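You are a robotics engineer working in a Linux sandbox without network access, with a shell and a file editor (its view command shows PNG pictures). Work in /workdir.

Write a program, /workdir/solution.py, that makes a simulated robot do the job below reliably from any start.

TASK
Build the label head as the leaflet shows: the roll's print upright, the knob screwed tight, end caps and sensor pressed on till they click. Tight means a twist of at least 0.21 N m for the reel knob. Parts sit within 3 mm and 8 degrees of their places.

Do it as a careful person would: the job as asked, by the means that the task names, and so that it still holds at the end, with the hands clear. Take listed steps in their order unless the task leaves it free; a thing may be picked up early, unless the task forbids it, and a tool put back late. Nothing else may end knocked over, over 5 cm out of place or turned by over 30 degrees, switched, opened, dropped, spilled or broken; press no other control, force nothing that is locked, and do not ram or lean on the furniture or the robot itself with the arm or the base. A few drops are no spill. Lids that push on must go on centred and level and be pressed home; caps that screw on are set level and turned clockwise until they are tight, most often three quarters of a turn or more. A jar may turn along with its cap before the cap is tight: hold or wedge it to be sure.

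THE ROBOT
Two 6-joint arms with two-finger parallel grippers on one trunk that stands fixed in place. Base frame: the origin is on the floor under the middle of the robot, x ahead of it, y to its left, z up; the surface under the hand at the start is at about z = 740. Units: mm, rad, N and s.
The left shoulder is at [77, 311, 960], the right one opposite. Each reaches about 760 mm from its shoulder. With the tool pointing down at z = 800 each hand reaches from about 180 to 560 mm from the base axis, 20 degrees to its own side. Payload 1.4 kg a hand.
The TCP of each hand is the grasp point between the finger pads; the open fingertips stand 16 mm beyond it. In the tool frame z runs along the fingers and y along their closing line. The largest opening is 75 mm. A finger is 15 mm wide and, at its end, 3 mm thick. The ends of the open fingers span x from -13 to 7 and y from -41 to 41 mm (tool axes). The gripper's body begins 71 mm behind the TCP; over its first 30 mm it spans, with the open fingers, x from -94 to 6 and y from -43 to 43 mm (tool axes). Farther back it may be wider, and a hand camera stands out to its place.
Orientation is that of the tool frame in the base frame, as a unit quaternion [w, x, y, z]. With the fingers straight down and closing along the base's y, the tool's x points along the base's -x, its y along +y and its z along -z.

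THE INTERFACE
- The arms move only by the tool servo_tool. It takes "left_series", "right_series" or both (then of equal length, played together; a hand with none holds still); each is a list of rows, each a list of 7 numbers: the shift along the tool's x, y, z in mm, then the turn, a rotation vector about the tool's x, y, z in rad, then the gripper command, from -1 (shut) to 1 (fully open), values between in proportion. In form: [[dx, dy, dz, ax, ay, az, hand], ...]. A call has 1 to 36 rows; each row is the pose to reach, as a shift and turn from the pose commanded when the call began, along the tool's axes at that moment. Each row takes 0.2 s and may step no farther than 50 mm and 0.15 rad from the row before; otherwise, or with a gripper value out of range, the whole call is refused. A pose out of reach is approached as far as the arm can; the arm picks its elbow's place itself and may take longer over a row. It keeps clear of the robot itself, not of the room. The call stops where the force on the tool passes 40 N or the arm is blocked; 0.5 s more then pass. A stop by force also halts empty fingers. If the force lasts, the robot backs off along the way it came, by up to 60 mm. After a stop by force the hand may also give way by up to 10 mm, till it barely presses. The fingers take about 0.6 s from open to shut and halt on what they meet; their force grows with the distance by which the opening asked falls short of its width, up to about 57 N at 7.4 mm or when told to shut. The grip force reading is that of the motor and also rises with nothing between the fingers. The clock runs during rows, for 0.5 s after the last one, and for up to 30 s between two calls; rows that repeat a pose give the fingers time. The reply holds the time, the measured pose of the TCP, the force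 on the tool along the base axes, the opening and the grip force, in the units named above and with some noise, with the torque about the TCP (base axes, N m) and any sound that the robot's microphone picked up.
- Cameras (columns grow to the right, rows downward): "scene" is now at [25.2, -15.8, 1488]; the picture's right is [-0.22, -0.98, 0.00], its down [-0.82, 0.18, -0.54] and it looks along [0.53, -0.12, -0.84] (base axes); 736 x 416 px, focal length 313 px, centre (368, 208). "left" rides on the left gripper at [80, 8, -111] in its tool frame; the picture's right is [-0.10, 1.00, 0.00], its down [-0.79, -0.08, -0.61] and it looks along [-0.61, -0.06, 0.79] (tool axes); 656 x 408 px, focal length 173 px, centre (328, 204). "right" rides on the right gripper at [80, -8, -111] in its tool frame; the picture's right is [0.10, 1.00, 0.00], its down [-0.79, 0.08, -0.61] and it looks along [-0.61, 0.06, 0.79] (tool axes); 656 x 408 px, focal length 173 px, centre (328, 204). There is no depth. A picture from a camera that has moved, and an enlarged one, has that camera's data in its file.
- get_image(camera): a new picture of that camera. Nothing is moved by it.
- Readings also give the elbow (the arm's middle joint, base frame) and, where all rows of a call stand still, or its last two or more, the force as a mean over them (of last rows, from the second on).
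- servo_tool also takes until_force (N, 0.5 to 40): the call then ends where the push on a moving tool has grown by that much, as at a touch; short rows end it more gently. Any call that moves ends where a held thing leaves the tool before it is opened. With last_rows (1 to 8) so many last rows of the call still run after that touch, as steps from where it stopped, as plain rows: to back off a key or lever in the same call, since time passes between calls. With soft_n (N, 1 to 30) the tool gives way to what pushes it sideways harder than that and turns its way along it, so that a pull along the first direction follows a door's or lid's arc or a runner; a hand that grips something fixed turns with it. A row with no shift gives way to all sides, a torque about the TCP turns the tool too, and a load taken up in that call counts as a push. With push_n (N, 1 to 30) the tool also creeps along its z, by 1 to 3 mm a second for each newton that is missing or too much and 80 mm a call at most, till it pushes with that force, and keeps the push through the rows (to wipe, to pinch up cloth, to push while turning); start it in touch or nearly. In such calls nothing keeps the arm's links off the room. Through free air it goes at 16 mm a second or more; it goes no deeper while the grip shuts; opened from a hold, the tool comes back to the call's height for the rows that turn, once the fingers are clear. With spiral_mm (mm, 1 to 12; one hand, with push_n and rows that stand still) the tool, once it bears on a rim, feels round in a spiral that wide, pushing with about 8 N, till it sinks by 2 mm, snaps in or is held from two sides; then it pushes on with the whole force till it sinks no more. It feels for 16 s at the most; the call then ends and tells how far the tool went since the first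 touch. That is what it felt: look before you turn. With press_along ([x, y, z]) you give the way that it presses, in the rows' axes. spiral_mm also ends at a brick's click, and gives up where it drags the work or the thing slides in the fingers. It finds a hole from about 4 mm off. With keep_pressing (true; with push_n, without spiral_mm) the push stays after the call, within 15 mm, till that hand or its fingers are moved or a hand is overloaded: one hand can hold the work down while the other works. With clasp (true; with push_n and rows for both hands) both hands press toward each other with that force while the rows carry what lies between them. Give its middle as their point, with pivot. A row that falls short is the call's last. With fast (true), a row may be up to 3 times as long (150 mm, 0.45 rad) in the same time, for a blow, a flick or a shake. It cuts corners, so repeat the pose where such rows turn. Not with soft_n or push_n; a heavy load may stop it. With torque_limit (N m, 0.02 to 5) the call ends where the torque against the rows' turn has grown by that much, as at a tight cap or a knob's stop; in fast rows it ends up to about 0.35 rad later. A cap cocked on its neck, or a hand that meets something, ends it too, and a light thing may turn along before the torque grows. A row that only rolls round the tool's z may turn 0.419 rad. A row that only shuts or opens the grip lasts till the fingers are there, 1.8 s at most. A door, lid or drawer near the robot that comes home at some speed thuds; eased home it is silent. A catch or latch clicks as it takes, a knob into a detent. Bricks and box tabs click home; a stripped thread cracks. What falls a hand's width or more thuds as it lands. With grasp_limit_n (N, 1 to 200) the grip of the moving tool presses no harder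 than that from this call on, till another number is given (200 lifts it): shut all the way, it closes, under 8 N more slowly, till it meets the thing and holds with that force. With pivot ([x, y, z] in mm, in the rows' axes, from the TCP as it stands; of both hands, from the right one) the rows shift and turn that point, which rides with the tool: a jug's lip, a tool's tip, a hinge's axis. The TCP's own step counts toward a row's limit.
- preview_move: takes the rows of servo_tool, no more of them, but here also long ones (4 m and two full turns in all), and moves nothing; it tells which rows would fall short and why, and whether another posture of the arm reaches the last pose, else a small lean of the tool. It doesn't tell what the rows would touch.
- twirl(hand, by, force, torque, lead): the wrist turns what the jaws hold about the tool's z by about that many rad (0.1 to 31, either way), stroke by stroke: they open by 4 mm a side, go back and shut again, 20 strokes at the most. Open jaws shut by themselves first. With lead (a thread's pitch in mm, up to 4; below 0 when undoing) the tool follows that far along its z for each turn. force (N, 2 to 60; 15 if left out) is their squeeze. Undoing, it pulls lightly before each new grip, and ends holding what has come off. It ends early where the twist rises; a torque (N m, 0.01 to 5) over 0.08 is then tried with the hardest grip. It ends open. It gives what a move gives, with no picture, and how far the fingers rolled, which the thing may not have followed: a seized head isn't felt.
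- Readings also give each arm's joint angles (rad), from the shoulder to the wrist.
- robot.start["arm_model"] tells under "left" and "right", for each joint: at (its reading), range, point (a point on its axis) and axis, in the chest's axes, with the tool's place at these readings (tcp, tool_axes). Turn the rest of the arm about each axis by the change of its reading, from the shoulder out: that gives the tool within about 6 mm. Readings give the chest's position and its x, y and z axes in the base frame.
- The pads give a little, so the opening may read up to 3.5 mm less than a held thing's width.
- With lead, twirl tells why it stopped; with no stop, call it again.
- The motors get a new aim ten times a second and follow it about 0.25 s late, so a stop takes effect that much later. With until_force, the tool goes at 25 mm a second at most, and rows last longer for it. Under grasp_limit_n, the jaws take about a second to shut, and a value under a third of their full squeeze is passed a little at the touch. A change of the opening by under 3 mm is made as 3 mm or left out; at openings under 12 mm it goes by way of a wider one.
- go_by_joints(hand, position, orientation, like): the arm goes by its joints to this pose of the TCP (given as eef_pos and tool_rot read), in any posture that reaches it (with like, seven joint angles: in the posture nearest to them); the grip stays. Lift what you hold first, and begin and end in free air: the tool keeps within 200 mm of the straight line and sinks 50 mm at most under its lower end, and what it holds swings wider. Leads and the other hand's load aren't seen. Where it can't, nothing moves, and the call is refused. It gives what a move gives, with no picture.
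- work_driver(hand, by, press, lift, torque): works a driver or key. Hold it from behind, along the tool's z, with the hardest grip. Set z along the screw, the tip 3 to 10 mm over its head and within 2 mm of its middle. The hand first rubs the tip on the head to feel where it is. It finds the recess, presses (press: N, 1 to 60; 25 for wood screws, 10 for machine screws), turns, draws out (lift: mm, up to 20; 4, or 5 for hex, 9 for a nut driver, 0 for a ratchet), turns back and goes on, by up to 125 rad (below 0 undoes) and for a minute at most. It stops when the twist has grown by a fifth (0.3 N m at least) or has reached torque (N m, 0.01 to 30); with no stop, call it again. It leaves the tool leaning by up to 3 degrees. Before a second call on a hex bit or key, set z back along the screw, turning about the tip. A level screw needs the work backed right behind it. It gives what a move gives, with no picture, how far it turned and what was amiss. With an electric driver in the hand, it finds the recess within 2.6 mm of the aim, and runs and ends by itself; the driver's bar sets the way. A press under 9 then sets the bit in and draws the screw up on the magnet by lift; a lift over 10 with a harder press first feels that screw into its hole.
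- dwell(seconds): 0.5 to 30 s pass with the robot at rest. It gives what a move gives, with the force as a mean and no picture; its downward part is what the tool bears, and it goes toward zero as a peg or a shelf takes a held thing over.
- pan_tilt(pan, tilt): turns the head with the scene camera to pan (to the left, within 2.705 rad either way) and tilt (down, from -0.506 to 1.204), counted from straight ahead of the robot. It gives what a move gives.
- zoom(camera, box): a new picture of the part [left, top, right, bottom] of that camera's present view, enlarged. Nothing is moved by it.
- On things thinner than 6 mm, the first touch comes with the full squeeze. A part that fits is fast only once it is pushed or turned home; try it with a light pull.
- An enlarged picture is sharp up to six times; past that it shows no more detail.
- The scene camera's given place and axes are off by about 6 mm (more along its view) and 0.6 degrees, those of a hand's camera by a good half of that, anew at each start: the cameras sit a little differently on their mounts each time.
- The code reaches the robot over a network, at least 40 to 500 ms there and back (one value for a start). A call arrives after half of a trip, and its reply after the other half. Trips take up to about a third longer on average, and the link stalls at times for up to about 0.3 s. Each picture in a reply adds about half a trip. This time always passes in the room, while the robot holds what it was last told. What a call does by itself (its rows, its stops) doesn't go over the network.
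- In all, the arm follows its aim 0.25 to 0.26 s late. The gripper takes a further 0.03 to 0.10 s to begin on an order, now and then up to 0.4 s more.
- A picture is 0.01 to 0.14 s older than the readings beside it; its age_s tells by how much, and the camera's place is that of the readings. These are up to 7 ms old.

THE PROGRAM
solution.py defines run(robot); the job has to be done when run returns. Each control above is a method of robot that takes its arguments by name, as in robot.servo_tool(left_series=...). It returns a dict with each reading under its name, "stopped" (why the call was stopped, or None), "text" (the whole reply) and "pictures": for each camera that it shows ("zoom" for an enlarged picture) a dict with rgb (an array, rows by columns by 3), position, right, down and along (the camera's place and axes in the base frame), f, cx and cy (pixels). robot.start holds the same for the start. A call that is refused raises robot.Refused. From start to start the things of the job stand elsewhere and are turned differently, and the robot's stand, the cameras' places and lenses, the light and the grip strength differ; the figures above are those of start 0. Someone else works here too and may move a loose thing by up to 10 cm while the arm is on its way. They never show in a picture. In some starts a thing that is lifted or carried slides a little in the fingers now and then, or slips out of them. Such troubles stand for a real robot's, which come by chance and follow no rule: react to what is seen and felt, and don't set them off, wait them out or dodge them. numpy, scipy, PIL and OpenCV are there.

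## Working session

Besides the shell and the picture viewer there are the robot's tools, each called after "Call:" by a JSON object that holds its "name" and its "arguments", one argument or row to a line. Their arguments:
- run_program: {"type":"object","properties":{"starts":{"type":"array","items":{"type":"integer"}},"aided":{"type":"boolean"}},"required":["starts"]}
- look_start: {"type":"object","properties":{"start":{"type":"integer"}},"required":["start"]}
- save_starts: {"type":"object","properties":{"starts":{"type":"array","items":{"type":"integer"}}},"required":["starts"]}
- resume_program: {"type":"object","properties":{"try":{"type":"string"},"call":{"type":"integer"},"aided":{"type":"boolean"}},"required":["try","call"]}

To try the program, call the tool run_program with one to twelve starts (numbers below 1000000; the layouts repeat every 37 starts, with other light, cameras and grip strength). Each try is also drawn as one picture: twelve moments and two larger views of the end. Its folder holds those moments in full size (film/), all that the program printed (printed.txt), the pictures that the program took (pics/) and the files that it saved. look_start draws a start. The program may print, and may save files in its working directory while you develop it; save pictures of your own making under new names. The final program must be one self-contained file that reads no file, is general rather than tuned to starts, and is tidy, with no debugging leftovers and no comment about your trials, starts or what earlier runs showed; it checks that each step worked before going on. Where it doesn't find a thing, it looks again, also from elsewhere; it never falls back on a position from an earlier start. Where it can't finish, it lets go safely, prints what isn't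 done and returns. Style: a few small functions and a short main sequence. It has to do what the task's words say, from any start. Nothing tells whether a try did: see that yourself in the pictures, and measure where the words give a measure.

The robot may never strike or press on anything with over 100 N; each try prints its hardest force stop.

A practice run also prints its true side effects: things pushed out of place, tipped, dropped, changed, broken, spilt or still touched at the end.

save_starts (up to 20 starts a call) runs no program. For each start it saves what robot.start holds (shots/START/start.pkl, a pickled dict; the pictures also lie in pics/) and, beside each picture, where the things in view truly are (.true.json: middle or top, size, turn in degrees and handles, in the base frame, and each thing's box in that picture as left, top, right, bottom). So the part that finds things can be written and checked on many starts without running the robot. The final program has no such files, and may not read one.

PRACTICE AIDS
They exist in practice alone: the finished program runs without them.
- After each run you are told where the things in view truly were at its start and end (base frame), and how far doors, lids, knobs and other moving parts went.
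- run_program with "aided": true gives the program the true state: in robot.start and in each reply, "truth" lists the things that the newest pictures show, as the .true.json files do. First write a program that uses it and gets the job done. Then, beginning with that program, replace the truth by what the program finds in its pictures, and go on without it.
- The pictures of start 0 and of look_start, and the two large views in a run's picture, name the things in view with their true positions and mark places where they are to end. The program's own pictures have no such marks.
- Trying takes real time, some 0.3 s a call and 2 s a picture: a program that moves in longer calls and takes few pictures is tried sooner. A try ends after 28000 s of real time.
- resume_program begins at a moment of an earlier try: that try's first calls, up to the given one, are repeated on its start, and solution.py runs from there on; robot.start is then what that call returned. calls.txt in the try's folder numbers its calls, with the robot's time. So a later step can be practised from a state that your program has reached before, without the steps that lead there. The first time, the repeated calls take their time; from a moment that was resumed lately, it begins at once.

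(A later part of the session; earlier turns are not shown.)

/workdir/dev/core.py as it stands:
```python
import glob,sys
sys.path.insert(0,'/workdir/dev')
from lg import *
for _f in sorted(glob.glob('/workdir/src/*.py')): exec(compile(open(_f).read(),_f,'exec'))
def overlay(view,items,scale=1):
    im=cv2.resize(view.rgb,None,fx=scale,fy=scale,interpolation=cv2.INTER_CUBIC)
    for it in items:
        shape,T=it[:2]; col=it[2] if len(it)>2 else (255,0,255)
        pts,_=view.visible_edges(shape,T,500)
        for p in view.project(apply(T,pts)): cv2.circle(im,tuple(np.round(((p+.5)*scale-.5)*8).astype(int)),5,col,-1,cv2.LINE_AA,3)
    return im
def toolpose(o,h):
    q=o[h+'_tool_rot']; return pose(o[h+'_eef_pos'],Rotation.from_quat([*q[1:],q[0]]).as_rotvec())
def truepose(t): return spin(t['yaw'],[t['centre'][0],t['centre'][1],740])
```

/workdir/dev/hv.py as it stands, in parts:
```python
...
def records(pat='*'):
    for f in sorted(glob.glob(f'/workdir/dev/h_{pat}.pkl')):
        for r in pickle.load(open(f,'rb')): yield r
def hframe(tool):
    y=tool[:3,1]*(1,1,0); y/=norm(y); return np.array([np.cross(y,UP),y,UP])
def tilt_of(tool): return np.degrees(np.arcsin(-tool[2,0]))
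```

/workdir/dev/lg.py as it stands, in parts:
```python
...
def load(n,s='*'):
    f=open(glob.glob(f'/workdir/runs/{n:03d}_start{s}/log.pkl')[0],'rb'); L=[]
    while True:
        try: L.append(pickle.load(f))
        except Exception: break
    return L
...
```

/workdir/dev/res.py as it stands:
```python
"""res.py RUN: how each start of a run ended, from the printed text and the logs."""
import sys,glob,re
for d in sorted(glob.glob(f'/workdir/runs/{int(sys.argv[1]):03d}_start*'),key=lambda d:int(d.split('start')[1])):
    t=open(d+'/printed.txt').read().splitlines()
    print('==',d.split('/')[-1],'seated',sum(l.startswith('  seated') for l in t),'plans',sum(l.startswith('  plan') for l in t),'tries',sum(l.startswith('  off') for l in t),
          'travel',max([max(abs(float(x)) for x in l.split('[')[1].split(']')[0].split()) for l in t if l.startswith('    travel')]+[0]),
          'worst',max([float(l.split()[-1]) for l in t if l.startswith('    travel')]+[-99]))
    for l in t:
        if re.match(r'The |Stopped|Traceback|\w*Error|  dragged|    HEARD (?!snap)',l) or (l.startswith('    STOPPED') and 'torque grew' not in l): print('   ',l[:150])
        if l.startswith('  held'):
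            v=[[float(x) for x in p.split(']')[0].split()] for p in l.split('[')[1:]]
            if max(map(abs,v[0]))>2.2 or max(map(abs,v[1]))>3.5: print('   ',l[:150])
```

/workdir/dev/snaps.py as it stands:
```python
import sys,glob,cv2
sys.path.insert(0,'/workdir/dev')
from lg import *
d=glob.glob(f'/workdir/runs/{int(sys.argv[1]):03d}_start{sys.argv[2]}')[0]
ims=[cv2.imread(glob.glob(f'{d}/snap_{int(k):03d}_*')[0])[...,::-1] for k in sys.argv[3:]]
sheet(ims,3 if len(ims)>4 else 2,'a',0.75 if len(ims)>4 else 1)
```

```bash
cd /workdir && sed -n 626,660p runs/022_start14/printed.txt | cut -c1-170; python dev/snaps.py 22 14 143 144 145 147 149 151; ls runs/022_start14 | sed -n 140,165p
```

```text
  plan gap sensor right tilt 6 6 h 22 cost 1.3 0.0 from [344. 101. 740.] to [ 485. -142.  756.]
    travel [0.8 2.5 3.7] 491 228 855 -2.0
  loose gap sensor [1.4 1.4 0.4] 0.8
    snap 141 loose call 575
    settle [0.21 0.87 0.54] [-0.22 -0.11  0.08] [-0.8  0.3  0.1]
  loose gap sensor [ 0.5 -1.2  0.5] 0.78
    snap 142 loose call 578
  grip 17.6 17.0
  held gap sensor [-0.08  0.17  0.92] [-0.22  1.23 -0.22] 0.76 0.75
    snap 143 held call 580
    travel [-0.7  0.5  0.6] 451 490 855 -2.0
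  held gap sensor [ 0.17 -0.02 -0.28] [-0.09 -0.14 -0.04] 0.71 0.66
    snap 144 held call 584
  plate [ 1.31 -0.53 -0.02] [-0.01 -0.16 -0.1 ] 0.94
    snap 145 wide call 584
    settle [-1.31 -0.08 -0.06] [ 0.27  0.16 -0.1 ] [-1.5 -0.1  0.7]
  held gap sensor [ 0.96 -0.26 -1.88] [ 0.2  -0.72 -0.26] 0.74 0.73
    snap 146 held call 587
  plate [ 0.25 -0.22 -0.06] [ 0.04 -0.08 -0.08] 0.91
    snap 147 wide call 587
  off [2.08 0.27 1.7 ] [0.43 0.7  0.37]
    settle [ 0.48  0.11 -0.94] [-0.25 -0.23 -0.02] [ 0.   0.4 -0.3]
  bear 4.0 3.0 [-0.81 -0.71  7.85] [ 0.14 -0.09  0.16] [-2.3 -0.5  6.2] False
    settle [ 0.4   0.1  -1.57] [ 0.01  0.1  -0.05] [ 1.3 -0.6 -0.6]
  held gap sensor [ 0.69 -0.04 -1.11] [ 0.03 -0.24  0.08] 0.71 0.73
    snap 148 held call 593
  plate [-0.    0.63  0.73] [ 0.09 -0.26  0.07] 0.97
    snap 149 wide call 593
  off [ 0.02  0.32 -1.07] [ 0.1  -0.07 -0.12]
    settle [ 0.89 -0.34  0.12] [ 0.12 -0.09  0.09] [-0.5 -0.4 -1.1]
  bear 4.0 3.0 [-1.15 -0.19  8.04] [-0.26  0.39  0.03] [-0.2 -0.9  4.3] False
    settle [-0.03 -0.24 -1.27] [-0.09  0.17 -0.01] [ 0.8 -0.1 -0.1]
  held gap sensor [ 0.2  -0.06 -0.37] [ 0.1  -0.11 -0.02] 0.7 0.72
    snap 150 held call 599
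  plate [-0.08 -0.18  0.47] [ 0.13 -0.27 -0.02] 0.97
snap_134_wide.jpg
snap_135_wide.jpg
snap_136_seated.jpg
snap_137_loose.jpg
snap_138_loose.jpg
snap_139_held.jpg
snap_140_held.jpg
snap_141_loose.jpg
snap_142_loose.jpg
snap_143_held.jpg
snap_144_held.jpg
snap_145_wide.jpg
snap_146_held.jpg
snap_147_wide.jpg
snap_148_held.jpg
snap_149_wide.jpg
snap_150_held.jpg
snap_151_wide.jpg
snap_152_held.jpg
snap_153_wide.jpg
snap_154_held.jpg
snap_155_wide.jpg
snap_156_held.jpg
snap_157_wide.jpg
snap_158_held.jpg
snap_159_wide.jpg
```

View /workdir/pics/a.png

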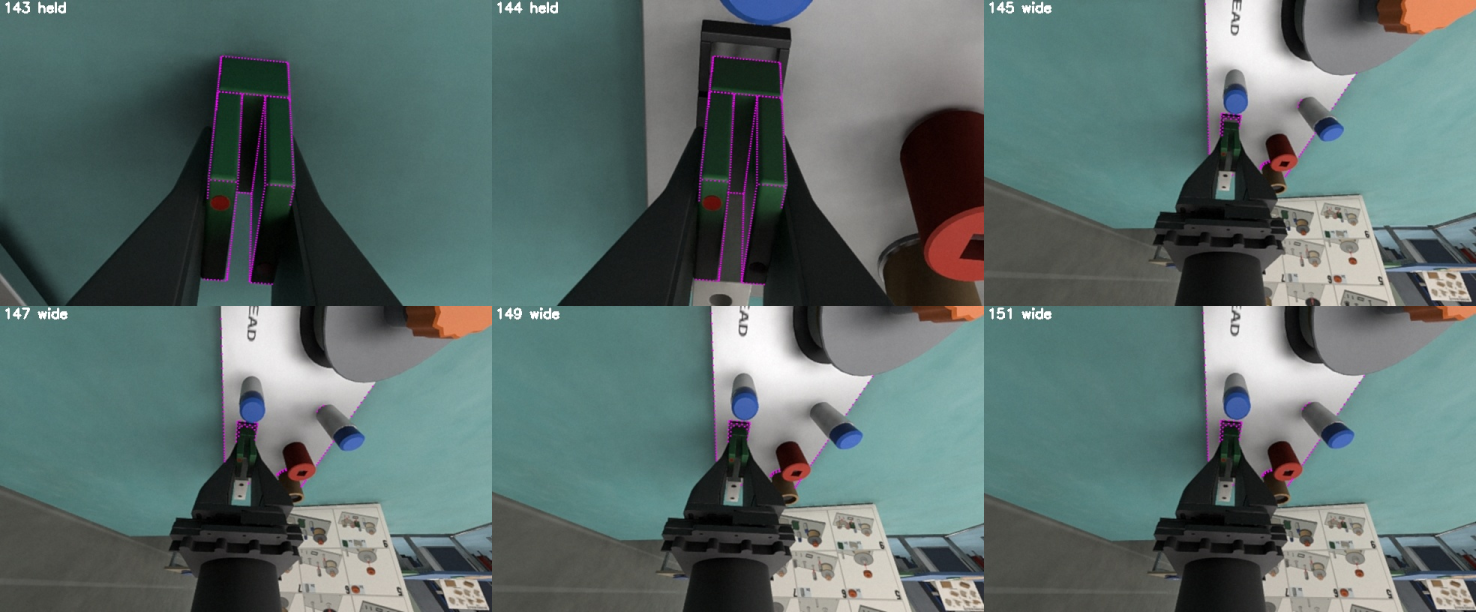

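```bash
cd /workdir && cat dev/harvest.py dev/hv.py dev/logwrap.py dev/lg.py dev/snap.py dev/replay.py; ls runs | tail -30; du -sh runs
```

```text
"""harvest.py SRC RUN START..: replays runs and stores, for each insertion, the views and the true in-hand pose."""
import sys,glob,io,contextlib,pickle
sys.path.insert(0,'/workdir/dev')
from lg import *
for _f in sorted(glob.glob(f'/workdir/{sys.argv[1]}/*.py')): exec(compile(open(_f).read(),_f,'exec'))
def snap(*a,**k): pass
class Replay:
    class Refused(Exception): pass
    def __init__(s,L): s.L=L; s.start=L[0][2]; s.n=0
    def __getattr__(s,name):
        def call(**kw):
            s.n+=1; assert s.L[s.n][0]==name,(s.n,name,s.L[s.n][0]); return s.L[s.n][2]
        return call
def slim(v):
    v=copy(v); v.__dict__.pop('edge_distance',None); v.smooth=None; return v
rec=[]; cur={}
_sl,_sh,_sp,_bd,_lg,_pick,_en=sight_loose,sight_held,sight_plate,bear_down,let_go,pick,engage
_look=Arm.look
def look(s,*a):
    v=_look(s,*a); cur['view']=v; return v
Arm.look=look
def pick(bench,arm,part,grip):
    cur.update(r=dict(part=part.name,arm=arm.name,loose=[],held=[],bear=[],plate=[],call=R.n,start=S)); rec.append(cur['r']); _pick(bench,arm,part,grip)
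def sight_loose(arm,part):
    before=part.at; _sl(arm,part)
    if 'r' in cur: cur['r']['loose'].append((slim(cur['view']),arm.tool,before,part.at))
def sight_held(arm,view):
    before=arm.grip; _sh(arm,view); cur['r']['held'].append((slim(view),arm.tool,before,arm.grip,arm.gap))
def bear_down(arm,seat,h,f,r=0.0):
    foot=_bd(arm,seat,h,f,r); cur['r']['bear'].append((seat,arm.tool,arm.grip,np.ravel(f)[-1],len(cur['r']['held']),sys._getframe(1).f_code.co_name)); return foot
for S in map(int,sys.argv[3:]):
    R=Replay(load(int(sys.argv[2]),S)); rec.clear(); cur.clear()
    with contextlib.redirect_stdout(io.StringIO()):
        try: run(R)
        except (AssertionError,IndexError) as e: print('diverged',e,file=sys.stderr)
    pickle.dump([{**r,'loose':[(v.__dict__,*x) for v,*x in r['loose']],'held':[(v.__dict__,*x) for v,*x in r['held']]} for r in rec],open(f'/workdir/dev/h_{sys.argv[2]}_{S}.pkl','wb'))
    print(S,len(rec),flush=True)
exec(open('/workdir/dev/core.py').read())
import pickle
np.set_printoptions(precision=1,suppress=True,linewidth=200)
def unslim(d):
    v=View.__new__(View); v.__dict__.update(d); v.smooth=cv2.GaussianBlur(np.sqrt(v.rgb.astype(np.float32)*255),(0,0),1.0); return v
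def records(pat='*'):
    for f in sorted(glob.glob(f'/workdir/dev/h_{pat}.pkl')):
        for r in pickle.load(open(f,'rb')): yield r
def hframe(tool):
    y=tool[:3,1]*(1,1,0); y/=norm(y); return np.array([np.cross(y,UP),y,UP])
def tilt_of(tool): return np.degrees(np.arcsin(-tool[2,0]))

# ---- development logging ----
import pickle as _pickle, time as _time, os as _os
class _Log:
    def __init__(s, robot):
        s.r = robot; s.start = robot.start; s.Refused = robot.Refused; s.n = 0; s.old = []
        if "left" not in robot.start.get("pictures", {}):
            name, upto = open("/workdir/dev/resume.txt").read().split()
            f = open(f"/workdir/runs/{name}/log.pkl", "rb")
            s.old = [_pickle.load(f) for _ in range(int(upto) + 1)]
            s.start = s.old[0][2]
        s.f = open("log.pkl", "wb"); _pickle.dump(("start", {}, s.start, 0), s.f)
    def __getattr__(s, name):
        def call(**kw):
            t0 = _time.time()
            s.n += 1
            if s.n < len(s.old):
                assert s.old[s.n][0] == name, (s.n, name, s.old[s.n][0])
                out = s.old[s.n][2]
                if s.n == len(s.old) - 1: print("=== LIVE FROM HERE")
            else:
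                out = getattr(s.r, name)(**kw)
            _calls[0] = s.n
            _pickle.dump((name, kw, out, _time.time() - t0), s.f); s.f.flush()
            return out
        return call
_calls = [0]
_run = run
def run(robot):
    try:
        _run(_Log(robot))
    finally:
        print("cpu", _time.process_time()); print("." * 1500)
import pickle,glob,numpy as np,cv2
np.set_printoptions(precision=2,suppress=True,linewidth=200)
def load(n,s='*'):
    f=open(glob.glob(f'/workdir/runs/{n:03d}_start{s}/log.pkl')[0],'rb'); L=[]
    while True:
        try: L.append(pickle.load(f))
        except Exception: break
    return L
def pics(L): return [(i,k,p) for i,l in enumerate(L) for k,p in l[2].get('pictures',{}).items()]
def sheet(ims,cols,name,scale=1):
    H=max(m.shape[0] for m in ims);W=max(m.shape[1] for m in ims)
    rows=-(-len(ims)//cols);S=np.zeros((rows*H,cols*W,3),np.uint8)
    for i,m in enumerate(ims): S[i//cols*H:i//cols*H+m.shape[0],i%cols*W:i%cols*W+m.shape[1]]=m
    if scale!=1: S=cv2.resize(S,None,fx=scale,fy=scale,interpolation=cv2.INTER_AREA)
    cv2.imwrite('/workdir/pics/'+name+'.png',S[...,::-1])
def plot(rows,name='a',W=1300,H=150):
    ims=[]
    for title,series in rows:
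        im=np.full((H,W,3),255,np.uint8); lo=min(np.nanmin(s) for s in series); hi=max(np.nanmax(s) for s in series)+1e-9
        for s,c in zip(series,[(0,0,0),(255,0,0),(0,0,255),(0,160,0),(200,120,0)]):
            p=np.c_[50+np.arange(len(s))*(W-60)/max(1,len(s)-1),H-8-(np.array(s)-lo)/(hi-lo)*(H-16)].astype(np.int32)
            cv2.polylines(im,[p],False,c,1,cv2.LINE_AA)
            for q in p: cv2.circle(im,tuple(q),1,c,-1)
        cv2.putText(im,f'{hi:.1f}',(0,12),0,.4,(0,0,0));cv2.putText(im,f'{lo:.1f}',(0,H-4),0,.4,(0,0,0));cv2.putText(im,title,(0,H//2),0,.4,(0,0,200)); im[-1]=128
        ims.append(im)
    sheet(ims,1,name)

# ---- development pictures ----
np.set_printoptions(precision=2, suppress=True, linewidth=200)
_snaps = [0]
def snap(name, view, items, free=()):
    import copy
    im = view.rgb.copy()
    bare = copy.copy(view); bare.blinds = view.blinds[:6]
    for v, its, col in ((view, items, (255, 0, 255)), (bare, free, (255, 255, 0))):
        for shape, T in its:
            pts, _ = v.visible_edges(shape, T, 400)
            for p in v.project(apply(T, pts)):
                cv2.circle(im, tuple(np.round(p * 8).astype(int)), 4, col, -1, cv2.LINE_AA, 3)
    _snaps[0] += 1
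    cv2.putText(im, f"{_snaps[0]} {name}", (4, 16), 0, 0.6, (255, 255, 255), 2)
    cv2.imwrite(f"snap_{_snaps[0]:03d}_{name}.jpg", im[..., ::-1])
    print("    snap", _snaps[0], name, "call", _calls[0])
class Fake:
    """Ideal robot for a dry run of the motion code; serves pictures from a list."""
    class Refused(Exception): pass
    def __init__(s,start,pictures): s.start=start; s.o=dict(start); s.pics=list(pictures); s.t=0
    def servo_tool(s,**kw):
        for h in ('left','right'):
            rows=kw.get(h+'_series')
            if rows:
                a=np.array([[0]*7]+rows); d=np.diff(a,axis=0); assert len(rows)<=36 and norm(d[:,:3],axis=1).max()<=50 and norm(d[:,3:6],axis=1).max()<=.15,(d.round(2))
                T=toolpose(s.o,h)@pose(rows[-1][:3],rows[-1][3:6]); q=Rotation.from_matrix(T[:3,:3]).as_quat(); s.o[h+'_eef_pos']=T[:3,3]; s.o[h+'_tool_rot']=[q[3],*q[:3]]; s.t+=.2*len(rows)+.5
        return s.o
    def pan_tilt(s,**kw): return s.o
    def get_image(s,camera): return {'pictures':{camera:s.pics.pop(0)}}
    def zoom(s,camera,box): return {'pictures':{'zoom':s.pics.pop(0)}}
016_start6
016_start7
016_start8
016_start9
017_start10
017_start11
017_start12
017_start13
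017_start14
017_start15
017_start16
017_start17
017_start18
017_start19
018_start10
019_start10
020_start10
020_start13
020_start19
020_start6
021_start19
022_start10
022_start11
022_start12
022_start14
022_start15
022_start16
022_start17
022_start6
023_start10
4.5G	runs
```

```bash
cd /workdir && cat > dev/t8.py <<'E'
exec(open('/workdir/dev/hv.py').read())
for r in records():
    if not r['bear']: continue
    home=[b for b in r['bear'] if b[5]=='slide_home']
    clicks=[b for b in r['bear'] if b[5]=='click_home']
    if not home: continue
    seat,tool,grip,f,n,_=(clicks or home)[-1]
    H=hframe(tool)
    def err(g): return (H@((tool@inv(g))[:3,3]-seat[:3,3]))
    tries=sum(b[5]=='engage' for b in r['bear'])
    gs=[r['held'][0][2]]+[h[3] for h in r['held']]
    print(r['start'],r['part'][-11:].ljust(11),f"{tilt_of(tool):4.0f}",tries,' '.join(f"{e[0]:4.1f}/{e[2]:4.1f}" for e in map(err,gs[:7])),'| y',f"{err(gs[-1])[1]:.1f}")
E
python dev/t8.py
```

```text
10 reel hub      31 1 -1.1/-0.9 -0.1/-1.1 -0.3/-1.1 -0.3/-1.1 | y -1.7
10 label roll    31 1  0.2/-0.4  1.4/-1.3  1.4/-1.4  1.0/-1.3 | y 0.5
10 reel disc      0 1  0.5/-1.5  0.8/-1.0 -0.4/ 0.4 -0.4/ 0.4 | y -0.4
10 uide roller   19 1 -1.6/-1.1 -1.9/-0.4 -2.4/-0.3 -2.7/-0.1 | y 0.9
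10 uide roller    0 1  0.4/-0.7  0.6/-0.6  0.8/-1.1  0.8/-1.1 | y -0.4
10 ack end cap   19 1 -0.2/-1.2 -0.9/-0.5 -0.5/-0.8 -0.6/-0.7 | y 0.8
11 reel hub      42 1 -1.5/-1.0 -0.8/ 0.2 -0.8/ 0.2 -0.9/ 0.3 | y -1.0
11 label roll    24 1 -3.6/ 0.1 -3.0/-0.1 -1.6/-0.6 -1.3/-0.7 | y 1.3
11 reel disc     36 2 -1.0/ 0.7 -0.5/ 0.3 -1.2/ 0.7 -1.4/ 0.7 -1.4/ 0.7 | y -1.0
11 uide roller   34 1 -1.7/ 0.9 -1.8/ 2.0 -2.3/ 2.2 -2.2/ 2.2 | y -1.7
11 uide roller   20 1 -1.2/-1.2 -2.0/-1.1 -1.9/-1.2 -1.8/-1.3 | y 0.8
11 ack end cap    0 1 -0.1/-0.1  0.3/-0.1  0.3/-0.2  0.4/-0.2 | y -0.1
11 ont end cap   12 1  0.3/-0.8 -0.1/-0.3  0.1/-0.4  0.2/-0.5 | y -0.7
11 card core     41 1 -1.3/-0.4 -0.6/-0.4 -0.1/-0.7  0.1/-0.7 | y 0.4
11 rive roller    0 1  0.3/-0.8  0.7/-0.5  0.8/-0.4  0.9/-0.5 | y -0.5
11 peel block     0 2 -0.2/-0.1 -0.7/ 0.4  0.5/-0.5  0.6/-0.5  0.5/-0.4 | y 0.2
11 gap sensor    12 1  0.4/-0.6  0.4/-0.3  0.3/-0.2  0.3/-0.2 | y 1.1
12 reel hub      37 1  0.1/ 0.2  1.3/ 0.3  1.3/ 0.3  1.3/ 0.3 | y -1.3
12 label roll    25 1 -3.1/-0.5 -2.6/-0.4 -1.3/-0.9 -1.4/-0.8 | y 0.4
12 reel disc     24 1 -0.9/ 0.8 -0.9/ 0.9 -0.9/ 1.0 -0.9/ 1.0 | y 1.6
12 uide roller   18 1 -0.5/-1.3 -1.5/-0.3 -1.7/-0.2 -1.6/-0.3 | y 1.3
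12 uide roller   23 1 -1.2/ 0.0  0.3/ 0.6  0.2/ 0.6  0.2/ 0.6 | y 0.4
12 ack end cap   -5 1 -0.2/ 0.5 -0.0/ 1.0 -0.1/ 1.2 -0.1/ 1.2 | y 0.1
12 ont end cap   26 1  1.5/-1.2  1.1/ 0.4  1.4/ 0.2  1.4/ 0.2 | y 0.1
12 card core      0 1  1.4/-0.9  1.3/-0.9  1.2/-0.7  1.2/-0.7 | y -1.0
12 rive roller    6 1  1.6/-0.3  0.9/-0.3  1.0/-0.4  1.0/-0.4 | y 0.8
12 peel block     6 1  0.9/ 0.5  0.5/ 1.0  1.8/ 0.0  1.8/-0.0 | y 1.3
12 gap sensor    12 1  0.4/ 1.2  0.6/ 1.2  0.4/ 1.5  0.3/ 1.6 | y 0.0
14 reel hub      -1 1  1.1/ 1.0  1.2/ 0.8  1.1/ 0.8  1.1/ 0.8 | y 1.3
14 label roll    24 1 -1.7/-0.8 -1.3/-0.9  0.5/-1.7  0.3/-1.5 | y 0.4
14 reel disc      1 5  1.5/ 0.2  0.3/ 1.5  0.2/ 1.3  0.2/ 1.3  0.2/ 1.3  0.2/ 1.3  0.2/ 1.3 | y 0.6
14 uide roller   24 1 -0.1/-0.1 -0.3/-0.1 -0.4/ 0.0 -0.3/-0.2 | y -0.2
14 uide roller   25 1  1.4/ 0.0 -0.3/ 0.1 -0.3/ 0.1 -0.2/ 0.1 | y 1.3
14 ack end cap    0 1  1.5/ 0.5  0.9/ 0.5  0.9/ 0.4  1.0/ 0.3 | y -1.3
14 ont end cap    0 1  1.4/ 0.2  0.8/ 0.2  0.8/ 0.1  0.8/ 0.1 | y -0.9
14 card core     24 1 -0.0/-1.5 -0.0/-1.6 -0.1/-1.6 -0.1/-1.6 | y -1.2
14 rive roller   35 1 -0.9/ 1.0 -1.5/ 1.5 -1.7/ 1.5 -1.7/ 1.5 | y 0.2
14 peel block    12 2  0.3/ 0.2 -0.1/ 0.1  1.0/-0.7  1.2/-0.9  1.2/-0.8 | y -1.3
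14 gap sensor     7 1 -0.1/ 0.9  0.1/ 0.6  0.3/ 0.1  0.2/ 0.2 | y -0.2
15 reel hub      24 1 -1.0/ 0.5 -1.2/ 0.4 -1.1/ 0.3 -1.2/ 0.3 | y -0.0
15 label roll    24 1 -1.2/-1.1 -1.8/ 0.0 -0.3/-0.6 -0.2/-0.6 | y -0.1
15 reel disc     25 1 -1.0/ 0.8  0.6/ 1.2  1.0/ 0.7  0.7/ 1.0 | y -0.9
17 reel hub       1 1 -0.9/ 1.9 -0.1/ 2.0 -0.1/ 1.9 -0.1/ 1.9 | y 0.0
17 label roll    -0 1  0.9/ 0.2  1.0/ 0.5  1.5/ 0.2  1.5/ 0.2 | y -0.0
17 reel disc     25 1  0.2/ 1.2  0.8/ 1.4  1.0/ 1.2  1.3/ 1.0 | y -0.8
17 uide roller    1 1  2.6/ 0.5  2.4/ 0.2  2.3/ 0.3  2.3/ 0.3 | y -0.1
17 uide roller   26 1  1.1/ 0.8  0.6/ 1.1  0.6/ 1.1  0.6/ 1.1 | y -1.6
17 ack end cap    1 1  1.1/ 2.1  1.2/ 2.1  1.1/ 2.1  1.1/ 2.1 | y 0.7
17 ont end cap   -5 1  1.3/ 1.3  2.8/ 1.3  2.7/ 1.3  2.7/ 1.4 | y -0.0
17 card core     36 1 -1.1/ 0.0  0.1/ 0.5 -0.0/ 0.5 -0.0/ 0.5 | y -0.3
17 rive roller   24 2 -0.3/-0.3  0.9/ 0.5  0.9/ 0.6  0.9/ 0.6  0.9/ 0.6 | y -0.2
17 peel block    12 2  1.3/ 0.1  0.5/ 0.5  0.4/ 0.5  0.3/ 0.6  0.3/ 0.6 | y -0.1
17 gap sensor     6 1  0.4/ 1.5  0.5/ 1.1 -0.4/ 2.7 -0.4/ 3.1 | y 0.4
```

```bash
cd /workdir && for r in 16 17 20 22; do python dev/res.py $r | grep -E "==|held" | cut -c1-120; done | head -90
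```

```text
== 016_start0 seated 0 plans 0 tries 0 travel 0 worst -99
== 016_start1 seated 0 plans 0 tries 0 travel 0 worst -99
== 016_start2 seated 0 plans 0 tries 0 travel 0 worst -99
== 016_start3 seated 0 plans 0 tries 0 travel 0 worst -99
== 016_start4 seated 0 plans 0 tries 0 travel 0 worst -99
== 016_start5 seated 0 plans 0 tries 0 travel 0 worst -99
== 016_start6 seated 0 plans 0 tries 0 travel 0 worst -99
== 016_start7 seated 0 plans 0 tries 0 travel 0 worst -99
== 016_start8 seated 0 plans 0 tries 0 travel 0 worst -99
== 016_start9 seated 0 plans 0 tries 0 travel 0 worst -99
== 017_start10 seated 0 plans 0 tries 0 travel 0 worst -99
== 017_start11 seated 0 plans 0 tries 0 travel 0 worst -99
== 017_start12 seated 0 plans 0 tries 0 travel 0 worst -99
== 017_start13 seated 0 plans 0 tries 0 travel 0 worst -99
== 017_start14 seated 0 plans 0 tries 0 travel 0 worst -99
== 017_start15 seated 0 plans 0 tries 0 travel 0 worst -99
== 017_start16 seated 0 plans 0 tries 0 travel 0 worst -99
== 017_start17 seated 0 plans 0 tries 0 travel 0 worst -99
== 017_start18 seated 0 plans 0 tries 0 travel 0 worst -99
== 017_start19 seated 0 plans 0 tries 0 travel 0 worst -99
== 020_start6 seated 11 plans 23 tries 17 travel 0 worst -99
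== 020_start10 seated 0 plans 0 tries 0 travel 0 worst -99
== 020_start13 seated 12 plans 15 tries 15 travel 0 worst -99
      held gap sensor [-0.37  0.24 -0.49] [-0.01 -4.75 -0.07] 0.9 0.98
== 020_start19 seated 12 plans 16 tries 21 travel 0 worst -99
      held back guide roller [0.   0.09 3.23] [-0.04 -0.7   0.01] 0.79 0.79
      held gap sensor [ 1.11 -0.7  -2.4 ] [-0.12 -4.4   0.13] 0.86 0.87
== 022_start6 seated 0 plans 0 tries 0 travel 3.7 worst -4.9
== 022_start10 seated 7 plans 23 tries 7 travel 59.8 worst -0.1
      held reel knob [-1.38  0.17  2.3 ] [-0.09 -2.04  0.05] 0.71 0.71
      held reel knob [ 2.8   0.1  -3.35] [ 0.05  2.49 -0.  ] 0.6 0.6
      held reel knob [-2.03  0.11  2.39] [-0.   -1.68  0.  ] 0.52 0.59
      held back guide roller [2.79 0.11 6.9 ] [-0.07  3.89  0.07] 0.78 0.78
== 022_start11 seated 12 plans 15 tries 14 travel 8.4 worst 0.5
      held gap sensor [ 1.83 -0.4   4.91] [ 0.1   0.96 -0.12] 0.86 0.86
== 022_start12 seated 12 plans 18 tries 12 travel 6.0 worst 0.3
      held reel disc [-4.57  0.3  -0.44] [ 0.07 -0.22 -0.08] 0.82 0.82
        STOPPED stopped in row 1 (left hand): the held thing left the tool; the commanded pose is now the measured one 4
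        STOPPED stopped in row 5 (right hand): the held thing left the tool; the commanded pose is now the measured one 
== 022_start14 seated 12 plans 17 tries 33 travel 7.3 worst 0.7
      held reel knob [-1.36  1.02  3.11] [-0.04 -1.63  0.01] 0.67 0.67
      held gap sensor [ 1.5  -0.57 -2.42] [-0.18 -2.35  0.18] 0.86 0.91
      held gap sensor [-1.21  0.08  2.21] [ 0.21  0.44 -0.58] 0.78 0.8
== 022_start15 seated 3 plans 5 tries 12 travel 11.4 worst 0.6
      held reel knob [-3.25  0.86  1.98] [ 0.03 -1.75 -0.01] 0.69 0.69
== 022_start16 seated 0 plans 0 tries 0 travel 130.1 worst -3.1
== 022_start17 seated 12 plans 15 tries 14 travel 9.3 worst -0.9
      held gap sensor [0.41 0.29 1.18] [ 0.06  3.82 -0.43] 0.94 0.94
      held gap sensor [ 4.24 -0.33 -1.75] [-0.07 -1.44  0.06] 0.94 0.94
```

```bash
cd /workdir && cut -c1-260 runs/022_start16/printed.txt | grep -v seek | head -40; cut -c1-200 runs/022_start6/printed.txt | grep -v seek | head -24; cat > dev/t9.py <<'E'
exec(open('/workdir/dev/core.py').read())
L=load(22,16)
for i,l in enumerate(L):
    o=l[2]
    if l[0]=='servo_tool': print(i,round(o['t']),np.array(o['left_eef_pos']),np.array(o['left_joint angles']),np.array(o['left_elbow']),np.array(o['right_eef_pos']))
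E
python dev/t9.py
```

```text
    travel [0.5 0.3 0.7] 228 322 800 -72.3
    travel [ 0.1 -0.2  0.5] 228 243 800 -59.9
  find plate [ 343.  -104.3  740.7] 0.96
    travel [-1.1  1.   1.3] 372 228 800 -36.2
  cal left [273.  -5. 907.] 0.85 [-1.8  6.4  4.1]
    travel [-0.4 -0.5  1.8] 443 377 800 -32.9
  cal left [347. -38. 876.] 0.89 [ 3.3 -0.9 -1. ]
    travel [-1.4  0.2 -2.3] 419 442 800 -34.5
  cal left [378.  27. 877.] 0.87 [-1.4 -1.7 -1.1]
    travel [ 0.5 -0.1 -2.2] 398 420 800 -8.1
  cal left [288. -26. 877.] 0.83 [-0.4  0.1  1.1]
    travel [ 0.1 -0.2  2.5] 475 400 800 -17.4
  cal left [332. -89. 877.] 0.92 [ 2.8 -1.9  0.6]
    STOPPED None : 0.1 | right_joint angles: [-1.307, 0.007, 0.0, 1.934, 1.199, 1.571, 0.002] | right_elbow: [66.1, -320.8, 1224.1] | left joints allow a turn about the tool's z of: [2.618, 0.0] | chest position: [0.1, -0.0, 959.8] | chest axes: [[1.0, 0.0, 0.
    travel [  52.9 -130.1   63.9] 201 475 885 -3.1
None t_force: [0.2, 0.4, 0.3]
right_torque: [0.01, 0.03, -0.02]
right_finger_gap: 75.0
right_finger_force: 0.1
right_joint angles: [-1.307, 0.007, 0.0, 1.934, 1.199, 1.571, 0.002]
right_elbow: [66.1, -320.8, 1224.1]
left joints allow a turn about the tool's z of: [2.618, 0.0]
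chest position: [0.1, -0.0, 959.8]
chest axes: [[1.0, 0.0, 0.0], [0.0, 1.0, 0.0], [0.0, 0.0, 1.0]]
head pan, tilt: [-0.002, 1.0]
Stopped: the left hand did not get there. Not fitted: reel hub, label roll, reel disc, reel knob, back guide roller, front guide roller, back end cap, front end cap, card core, drive roller, peel block, gap sensor.
    travel [-2.   1.7 -2.2] 228 334 800 -3.9
cpu 7.567117848
....................................................................................................................................................................................................................................................................
    travel [-1.7  0.6  0.9] 228 280 800 -71.9
    travel [ 1.2 -0.7  0. ] 228 260 800 -53.7
  find plate [519.6  76.9 752.4] 0.95
    travel [-1.   1.7  2.3] 390 228 800 -74.5
  cal left [410. 130. 907.] 0.85 [ -5.  -21.5   7. ]
    travel [1.6 1.1 2. ] 461 390 800 -10.8
  cal left [491. 136. 876.] 0.27 [-6.7 -4.3 14.8]
    travel [-0.   0.7 -3.5] 436 463 800 -4.9
  cal left [487. 208. 877.] 0.31 [-18.5  -3.3   8.7]
    travel [ 0.7  0.8 -2.3] 415 436 800 -19.6
  cal left [434. 119. 877.] 0.46 [32.9  7.9 17.5]
    travel [-2.2  1.3 -3.7] 492 416 800 -27.8
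  cal left [502.  85. 877.] 0.21 [11.4  3.2  2.2]
    travel [ 0.1  2.  -3. ] 436 491 800 -28.4
  cal left [396.  22. 877.] 0.51 [17.9  2.2 36.6]
    travel [ 0.  -0.8  1.6] 469 434 800 -47.6
  cal left [458.  52. 876.] 0.22 [ 9.1 19.8  7.1]
  errors [ 0.6  0.4 -0.2  2.   1.9 -2.8] [10.9  1.5  0.2] [0.1 0.  0. ] [1.2 1.3 0.6] 0.1
Stopped: the left hand's camera does not find the plate. Not fitted: reel hub, label roll, reel disc, reel knob, back guide roller, front guide roller, back end cap, front end cap, card core, drive ro
    travel [ 0.3 -0.7  0.6] 228 469 800 -36.3
cpu 7.739887233
........................................................................................................................................................................................................
1 4 [120.5 520.3 950.7] [-1.3   0.01  0.    1.93  1.2   1.57  0.01] [  66.   322.  1224.1] [ 299.3 -256.6 1031.9]
2 8 [120.5 520.1 950.7] [-1.3   0.01  0.    1.93  1.2   1.57  0.01] [  66.  321. 1224.] [ 120.1 -520.2  950.5]
19 23 [272.3  -4.  908.4] [0.96 0.38 0.   1.65 0.91 1.57 0.  ] [ 127.1  204.  1205.9] [ 119.7 -520.1  950.5]
21 27 [347.5 -31.3 882.5] [ 0.94  0.78  0.    1.12  1.24  1.54 -1.13] [ 182.   134.  1146.8] [ 119.6 -520.2  950.5]
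23 30 [379.6  29.1 878.3] [ 0.56  0.51  0.    1.63  0.82  0.97 -1.18] [ 185.9  222.1 1190.9] [ 119.6 -520.2  950.5]
25 34 [292.1 -24.9 876.5] [0.94 0.23 0.   2.06 0.27 1.53 0.  ] [ 107.  236. 1217.] [ 119.6 -520.3  950.5]
27 37 [335.1 -85.3 883.5] [0.94 1.01 0.   0.69 1.34 1.54 0.  ] [ 203.9  102.9 1100. ] [ 119.6 -520.3  950.5]
29 40 [110.9 -27.1 943.4] [1.46 0.36 0.   1.53 1.3  1.88 1.04] [  72.9  187.1 1207. ] [ 119.5 -520.2  950.6]
30 45 [128.1 514.1 950.7] [-1.29  0.01  0.    1.93  1.22  1.54  0.05] [  65.8  323.  1224.1] [ 119.5 -520.2  950.6]
```

```bash
cd /workdir && cat runs/02[02]_start*/printed.txt | grep "^  seated" | python -c "
import sys,re,collections,numpy as np
d=collections.defaultdict(list)
for l in sys.stdin:
    n=l[9:l.index('[')].split()[-1]; v=[float(x) for x in l.split('[')[1].split(']')[0].split()]; d[n].append((np.linalg.norm(v),v[2],float(l.split()[-1])))
for n,v in d.items():
    v=np.array(v); print(n,len(v),'maxoff',v[:,0].max().round(1),'z',v[:,1].min(),v[:,1].max(),'borne',np.sort(v[:,2])[:3])
"; cat runs/02[02]_start*/printed.txt | grep -E "^  (loose|held|plate) " | python -c "
import sys,re,collections,numpy as np
d=collections.defaultdict(list)
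for l in sys.stdin:
    w=l.split(); n=w[0]+' '+l[:l.index('[')].split()[-1]; d[n].append(float(w[-2] if w[0]=='held' else w[-1]))
for n,v in sorted(d.items()): print(n,len(v),np.sort(v)[:6],np.median(v))
"
```

```text
hub 9 maxoff 2.8 z -0.08 2.48 borne [0.74 0.8  0.81]
roll 9 maxoff 1.7 z -0.25 1.53 borne [0.73 0.77 0.78]
disc 9 maxoff 2.0 z 0.58 2.01 borne [0.72 0.82 0.84]
knob 8 maxoff 1.2 z 0.32 1.18 borne [0.65 0.65 0.66]
roller 23 maxoff 1.4 z -1.3 1.13 borne [0.68 0.72 0.75]
cap 15 maxoff 1.0 z -0.54 0.98 borne [0.74 0.8  0.81]
core 7 maxoff 1.3 z -0.66 0.46 borne [0.91 0.92 0.93]
block 7 maxoff 0.9 z -0.22 0.63 borne [0.97 0.98 0.98]
sensor 6 maxoff 2.4 z 0.68 2.05 borne [0.74 0.78 0.79]
held block 28 [0.84 0.86 0.86 0.88 0.88 0.89] 0.94
held cap 48 [0.73 0.74 0.74 0.75 0.75 0.76] 0.8
held core 21 [0.79 0.83 0.83 0.84 0.84 0.85] 0.91
held disc 34 [0.77 0.77 0.77 0.78 0.78 0.78] 0.84
held hub 30 [0.75 0.77 0.78 0.78 0.78 0.78] 0.81
held knob 53 [0.52 0.53 0.53 0.54 0.55 0.57] 0.66
held roll 30 [0.67 0.69 0.69 0.71 0.72 0.72] 0.78
held roller 85 [0.68 0.69 0.71 0.71 0.72 0.72] 0.82
held sensor 52 [0.69 0.69 0.7  0.7  0.71 0.71] 0.8
loose block 18 [0.9  0.9  0.91 0.92 0.93 0.93] 0.955
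loose cap 52 [0.13 0.19 0.19 0.19 0.24 0.36] 0.84
loose core 14 [0.85 0.86 0.87 0.87 0.89 0.91] 0.945
loose disc 20 [0.8  0.82 0.82 0.82 0.83 0.83] 0.895
loose hub 18 [0.81 0.81 0.83 0.85 0.85 0.86] 0.86
loose knob 30 [0.03 0.07 0.1  0.61 0.62 0.63] 0.695
loose roll 20 [0.7  0.75 0.75 0.77 0.79 0.81] 0.855
loose roller 58 [0.71 0.77 0.79 0.8  0.8  0.81] 0.9
loose sensor 56 [0.72 0.75 0.78 0.78 0.78 0.79] 0.825
plate plate 336 [0.73 0.74 0.76 0.79 0.79 0.79] 0.91
```

```bash
cd /workdir && grep -n "plan reel disc" runs/022_start14/printed.txt; awk '/plan reel disc/{f=1} /plan reel knob/{f=0} f' runs/022_start14/printed.txt | grep -vE "snap|plate" | cut -c1-130; for r in 020_start13 020_start19 020_start6 022_start11 022_start12 022_start14 022_start15 022_start17; do awk '/^  plan/{if(n)printf "%s:%d ",p,n; n=0; p=$3} /^  off/{n++} END{printf "%s:%d\n",p,n}' runs/$r/printed.txt; done
```

```text
110:  plan reel disc left tilt 0 0 h 10 cost 0.0 0.0 from [466. 100. 740.] to [382. -53. 803.]
  plan reel disc left tilt 0 0 h 10 cost 0.0 0.0 from [466. 100. 740.] to [382. -53. 803.]
    travel [ 2.2 -0.6  3.5] 453 475 855 -0.4
  loose reel disc [-1.6  3.4 -1.3] 0.83
    settle [-0.77 -1.45  1.01] [-0.11 -0.05  0.01] [ 0.4 -0.2  0. ]
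    settle [-0.18 -0.74  0.11] [ 0.01 -0.15  0.01] [ 1.3 -0.9 -0.8]
  loose reel disc [ 0.  -0.1  0.8] 0.83
  grip 25.1 24.1
  held reel disc [ 0.97  1.31 -1.33] [-0.07  1.36 -0.  ] 0.84 0.84
    travel [ 2.2 -0.   0.8] 476 447 855 -2.0
  held reel disc [0.16 0.01 0.19] [-0.04 -0.33  0.  ] 0.77 0.75
    settle [-0.14 -1.19  0.74] [-0.09 -0.29  0.13] [-0.1 -0.5  0.5]
  held reel disc [-0.03 -0.02  0.03] [-0.07 -0.02  0.  ] 0.77 0.77
  off [2.76 0.45 0.26] [ 0.36 -0.16 -0.07]
    settle [-0.78 -0.71 -0.45] [-0.04 -0.41 -0.02] [-2.4  2.3 -0.2]
    settle [-0.81  0.89 -2.94] [0.1  0.15 0.14] [-2.3  2.8 -0.1]
    settle [-0.71  1.2  -2.54] [0.1  0.15 0.14] [ 0.  -0.1  0.2]
  bear 25.7 3.0 [-1.62 -0.17 29.54] [-0.04 -0.01  0.27] [ 2.1 -1.9  3.4] False
    settle [-0.    1.29 -0.15] [0.53 0.33 0.14] [ 0.8 -0.5 -0.6]
  held reel disc [ 0.02  0.02 -0.06] [ 0.03  0.07 -0.  ] 0.78 0.78
  off [ 1.53 -1.31 -0.03] [-0.59  0.4  -0.17]
    settle [ 0.01  0.4  -1.67] [0.06 0.19 0.09] [1.2 0.2 0.3]
    settle [ 0.11  0.51 -1.57] [0.06 0.2  0.09] [-0.3 -0.8  0.2]
    settle [ 0.63 -0.38  0.63] [-0.08 -0.36 -0.17] [-0.5  0.6 -0.7]
  bear 25.7 3.0 [ 0.21  0.86 29.26] [ 0.56 -0.04  0.43] [-0.9  2.   3.8] False
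    settle [-0.38  0.31 -1.17] [-0.11  0.   -0.27] [ 0.5 -0.2 -0.5]
  held reel disc [-0.01 -0.02  0.03] [-0.01 -0.04  0.  ] 0.77 0.78
  off [ 2.41 -0.64 -1.6 ] [0.12 0.16 0.18]
    settle [ 0.28 -0.86  3.12] [-0.25 -0.31  0.04] [-0.8  0.3  0.4]
    settle [ 0.58 -1.15  3.43] [-0.4  -0.25  0.04] [-0.4  0.8  0.8]
    settle [ 0.27 -0.86  3.23] [-0.24 -0.06  0.14] [-0.4 -0.3  0.3]
  bear 25.7 3.0 [-0.08  0.2  28.83] [0.24 0.   0.33] [-0.5 -0.2  5.8] False
    settle [-0.44  0.43 -2.09] [ 0.4   0.21 -0.07] [-0.2  0.2 -0.1]
  held reel disc [ 0.02 -0.01 -0.01] [-0.02  0.    0.  ] 0.78 0.76
  off [ 2.64 -0.13 -2.39] [-0.45  0.39  0.03]
    settle [-0.35  0.16 -2.64] [ 0.48  0.22 -0.16] [ 0.2 -0.8 -0.7]
    settle [-0.07  0.67 -1.52] [-0.09  0.1   0.35] [-0.4 -1.2  0. ]
    settle [ 0.75 -0.43  2.78] [-0.25 -0.09  0.35] [-0.8  0.6  0. ]
  bear 25.7 3.0 [ 0.74 -0.42 28.88] [ 0.37 -0.15  0.32] [-0.3  1.1  4.2] False
    settle [-0.26  0.78 -1.34] [ 0.1  -0.06 -0.31] [-0.2  0.4 -0.1]
  held reel disc [-0.01  0.01 -0.01] [ 0.02  0.03 -0.  ] 0.78 0.78
  off [ 0.65 -2.21 -0.79] [-0.13 -0.01  0.34]
    settle [0.13 0.34 0.89] [-0.04 -0.15 -0.1 ] [ 0.5 -0.7 -0.1]
  bear 25.7 3.0 [-0.2  -0.74 15.96] [-0.39 -0.18 -0.32] [ 0.1  0.5 -0.7] False
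  bear -1.0 0 [-0.75  1.43  5.81] [ 0.24  0.2  -0.3 ] [-0.5 -0.2  0.4] False
  bear 2.8 3.0 [0.04 0.59 1.3 ] [ 0.09 -0.02 -0.31] [ 1.2 -1.9  2.7] False
  seated reel disc [-0.04  0.2   2.01] [-0.12 -0.06  0.02] 0.88
hub:1 roll:1 disc:1 knob:1 guide:1 guide:2 end:1 end:1 core:1 roller:2 block:2 sensor:1
hub:1 roll:2 disc:1 knob:1 guide:1 guide:1 end:1 end:1 core:1 roller:1 block:1 sensor:8 sensor:1
hub:4 roll:1 disc:1 knob:1 guide:1 guide:3 end:1 end:2 core:1 roller:1 block:1 gap:0
hub:1 roll:1 disc:2 knob:1 guide:1 guide:1 end:1 end:1 core:1 roller:1 block:2 sensor:1
hub:1 roll:1 disc:1 knob:1 guide:1 guide:1 end:1 end:1 core:1 roller:1 block:1 sensor:1
hub:1 roll:1 disc:5 knob:8 knob:1 guide:1 guide:1 end:1 end:1 core:1 roller:1 block:2 sensor:8 sensor:1
hub:1 roll:1 disc:1 knob:8 knob:1
hub:1 roll:1 disc:1 knob:1 guide:1 guide:1 end:1 end:1 core:1 roller:2 block:2 sensor:1
```

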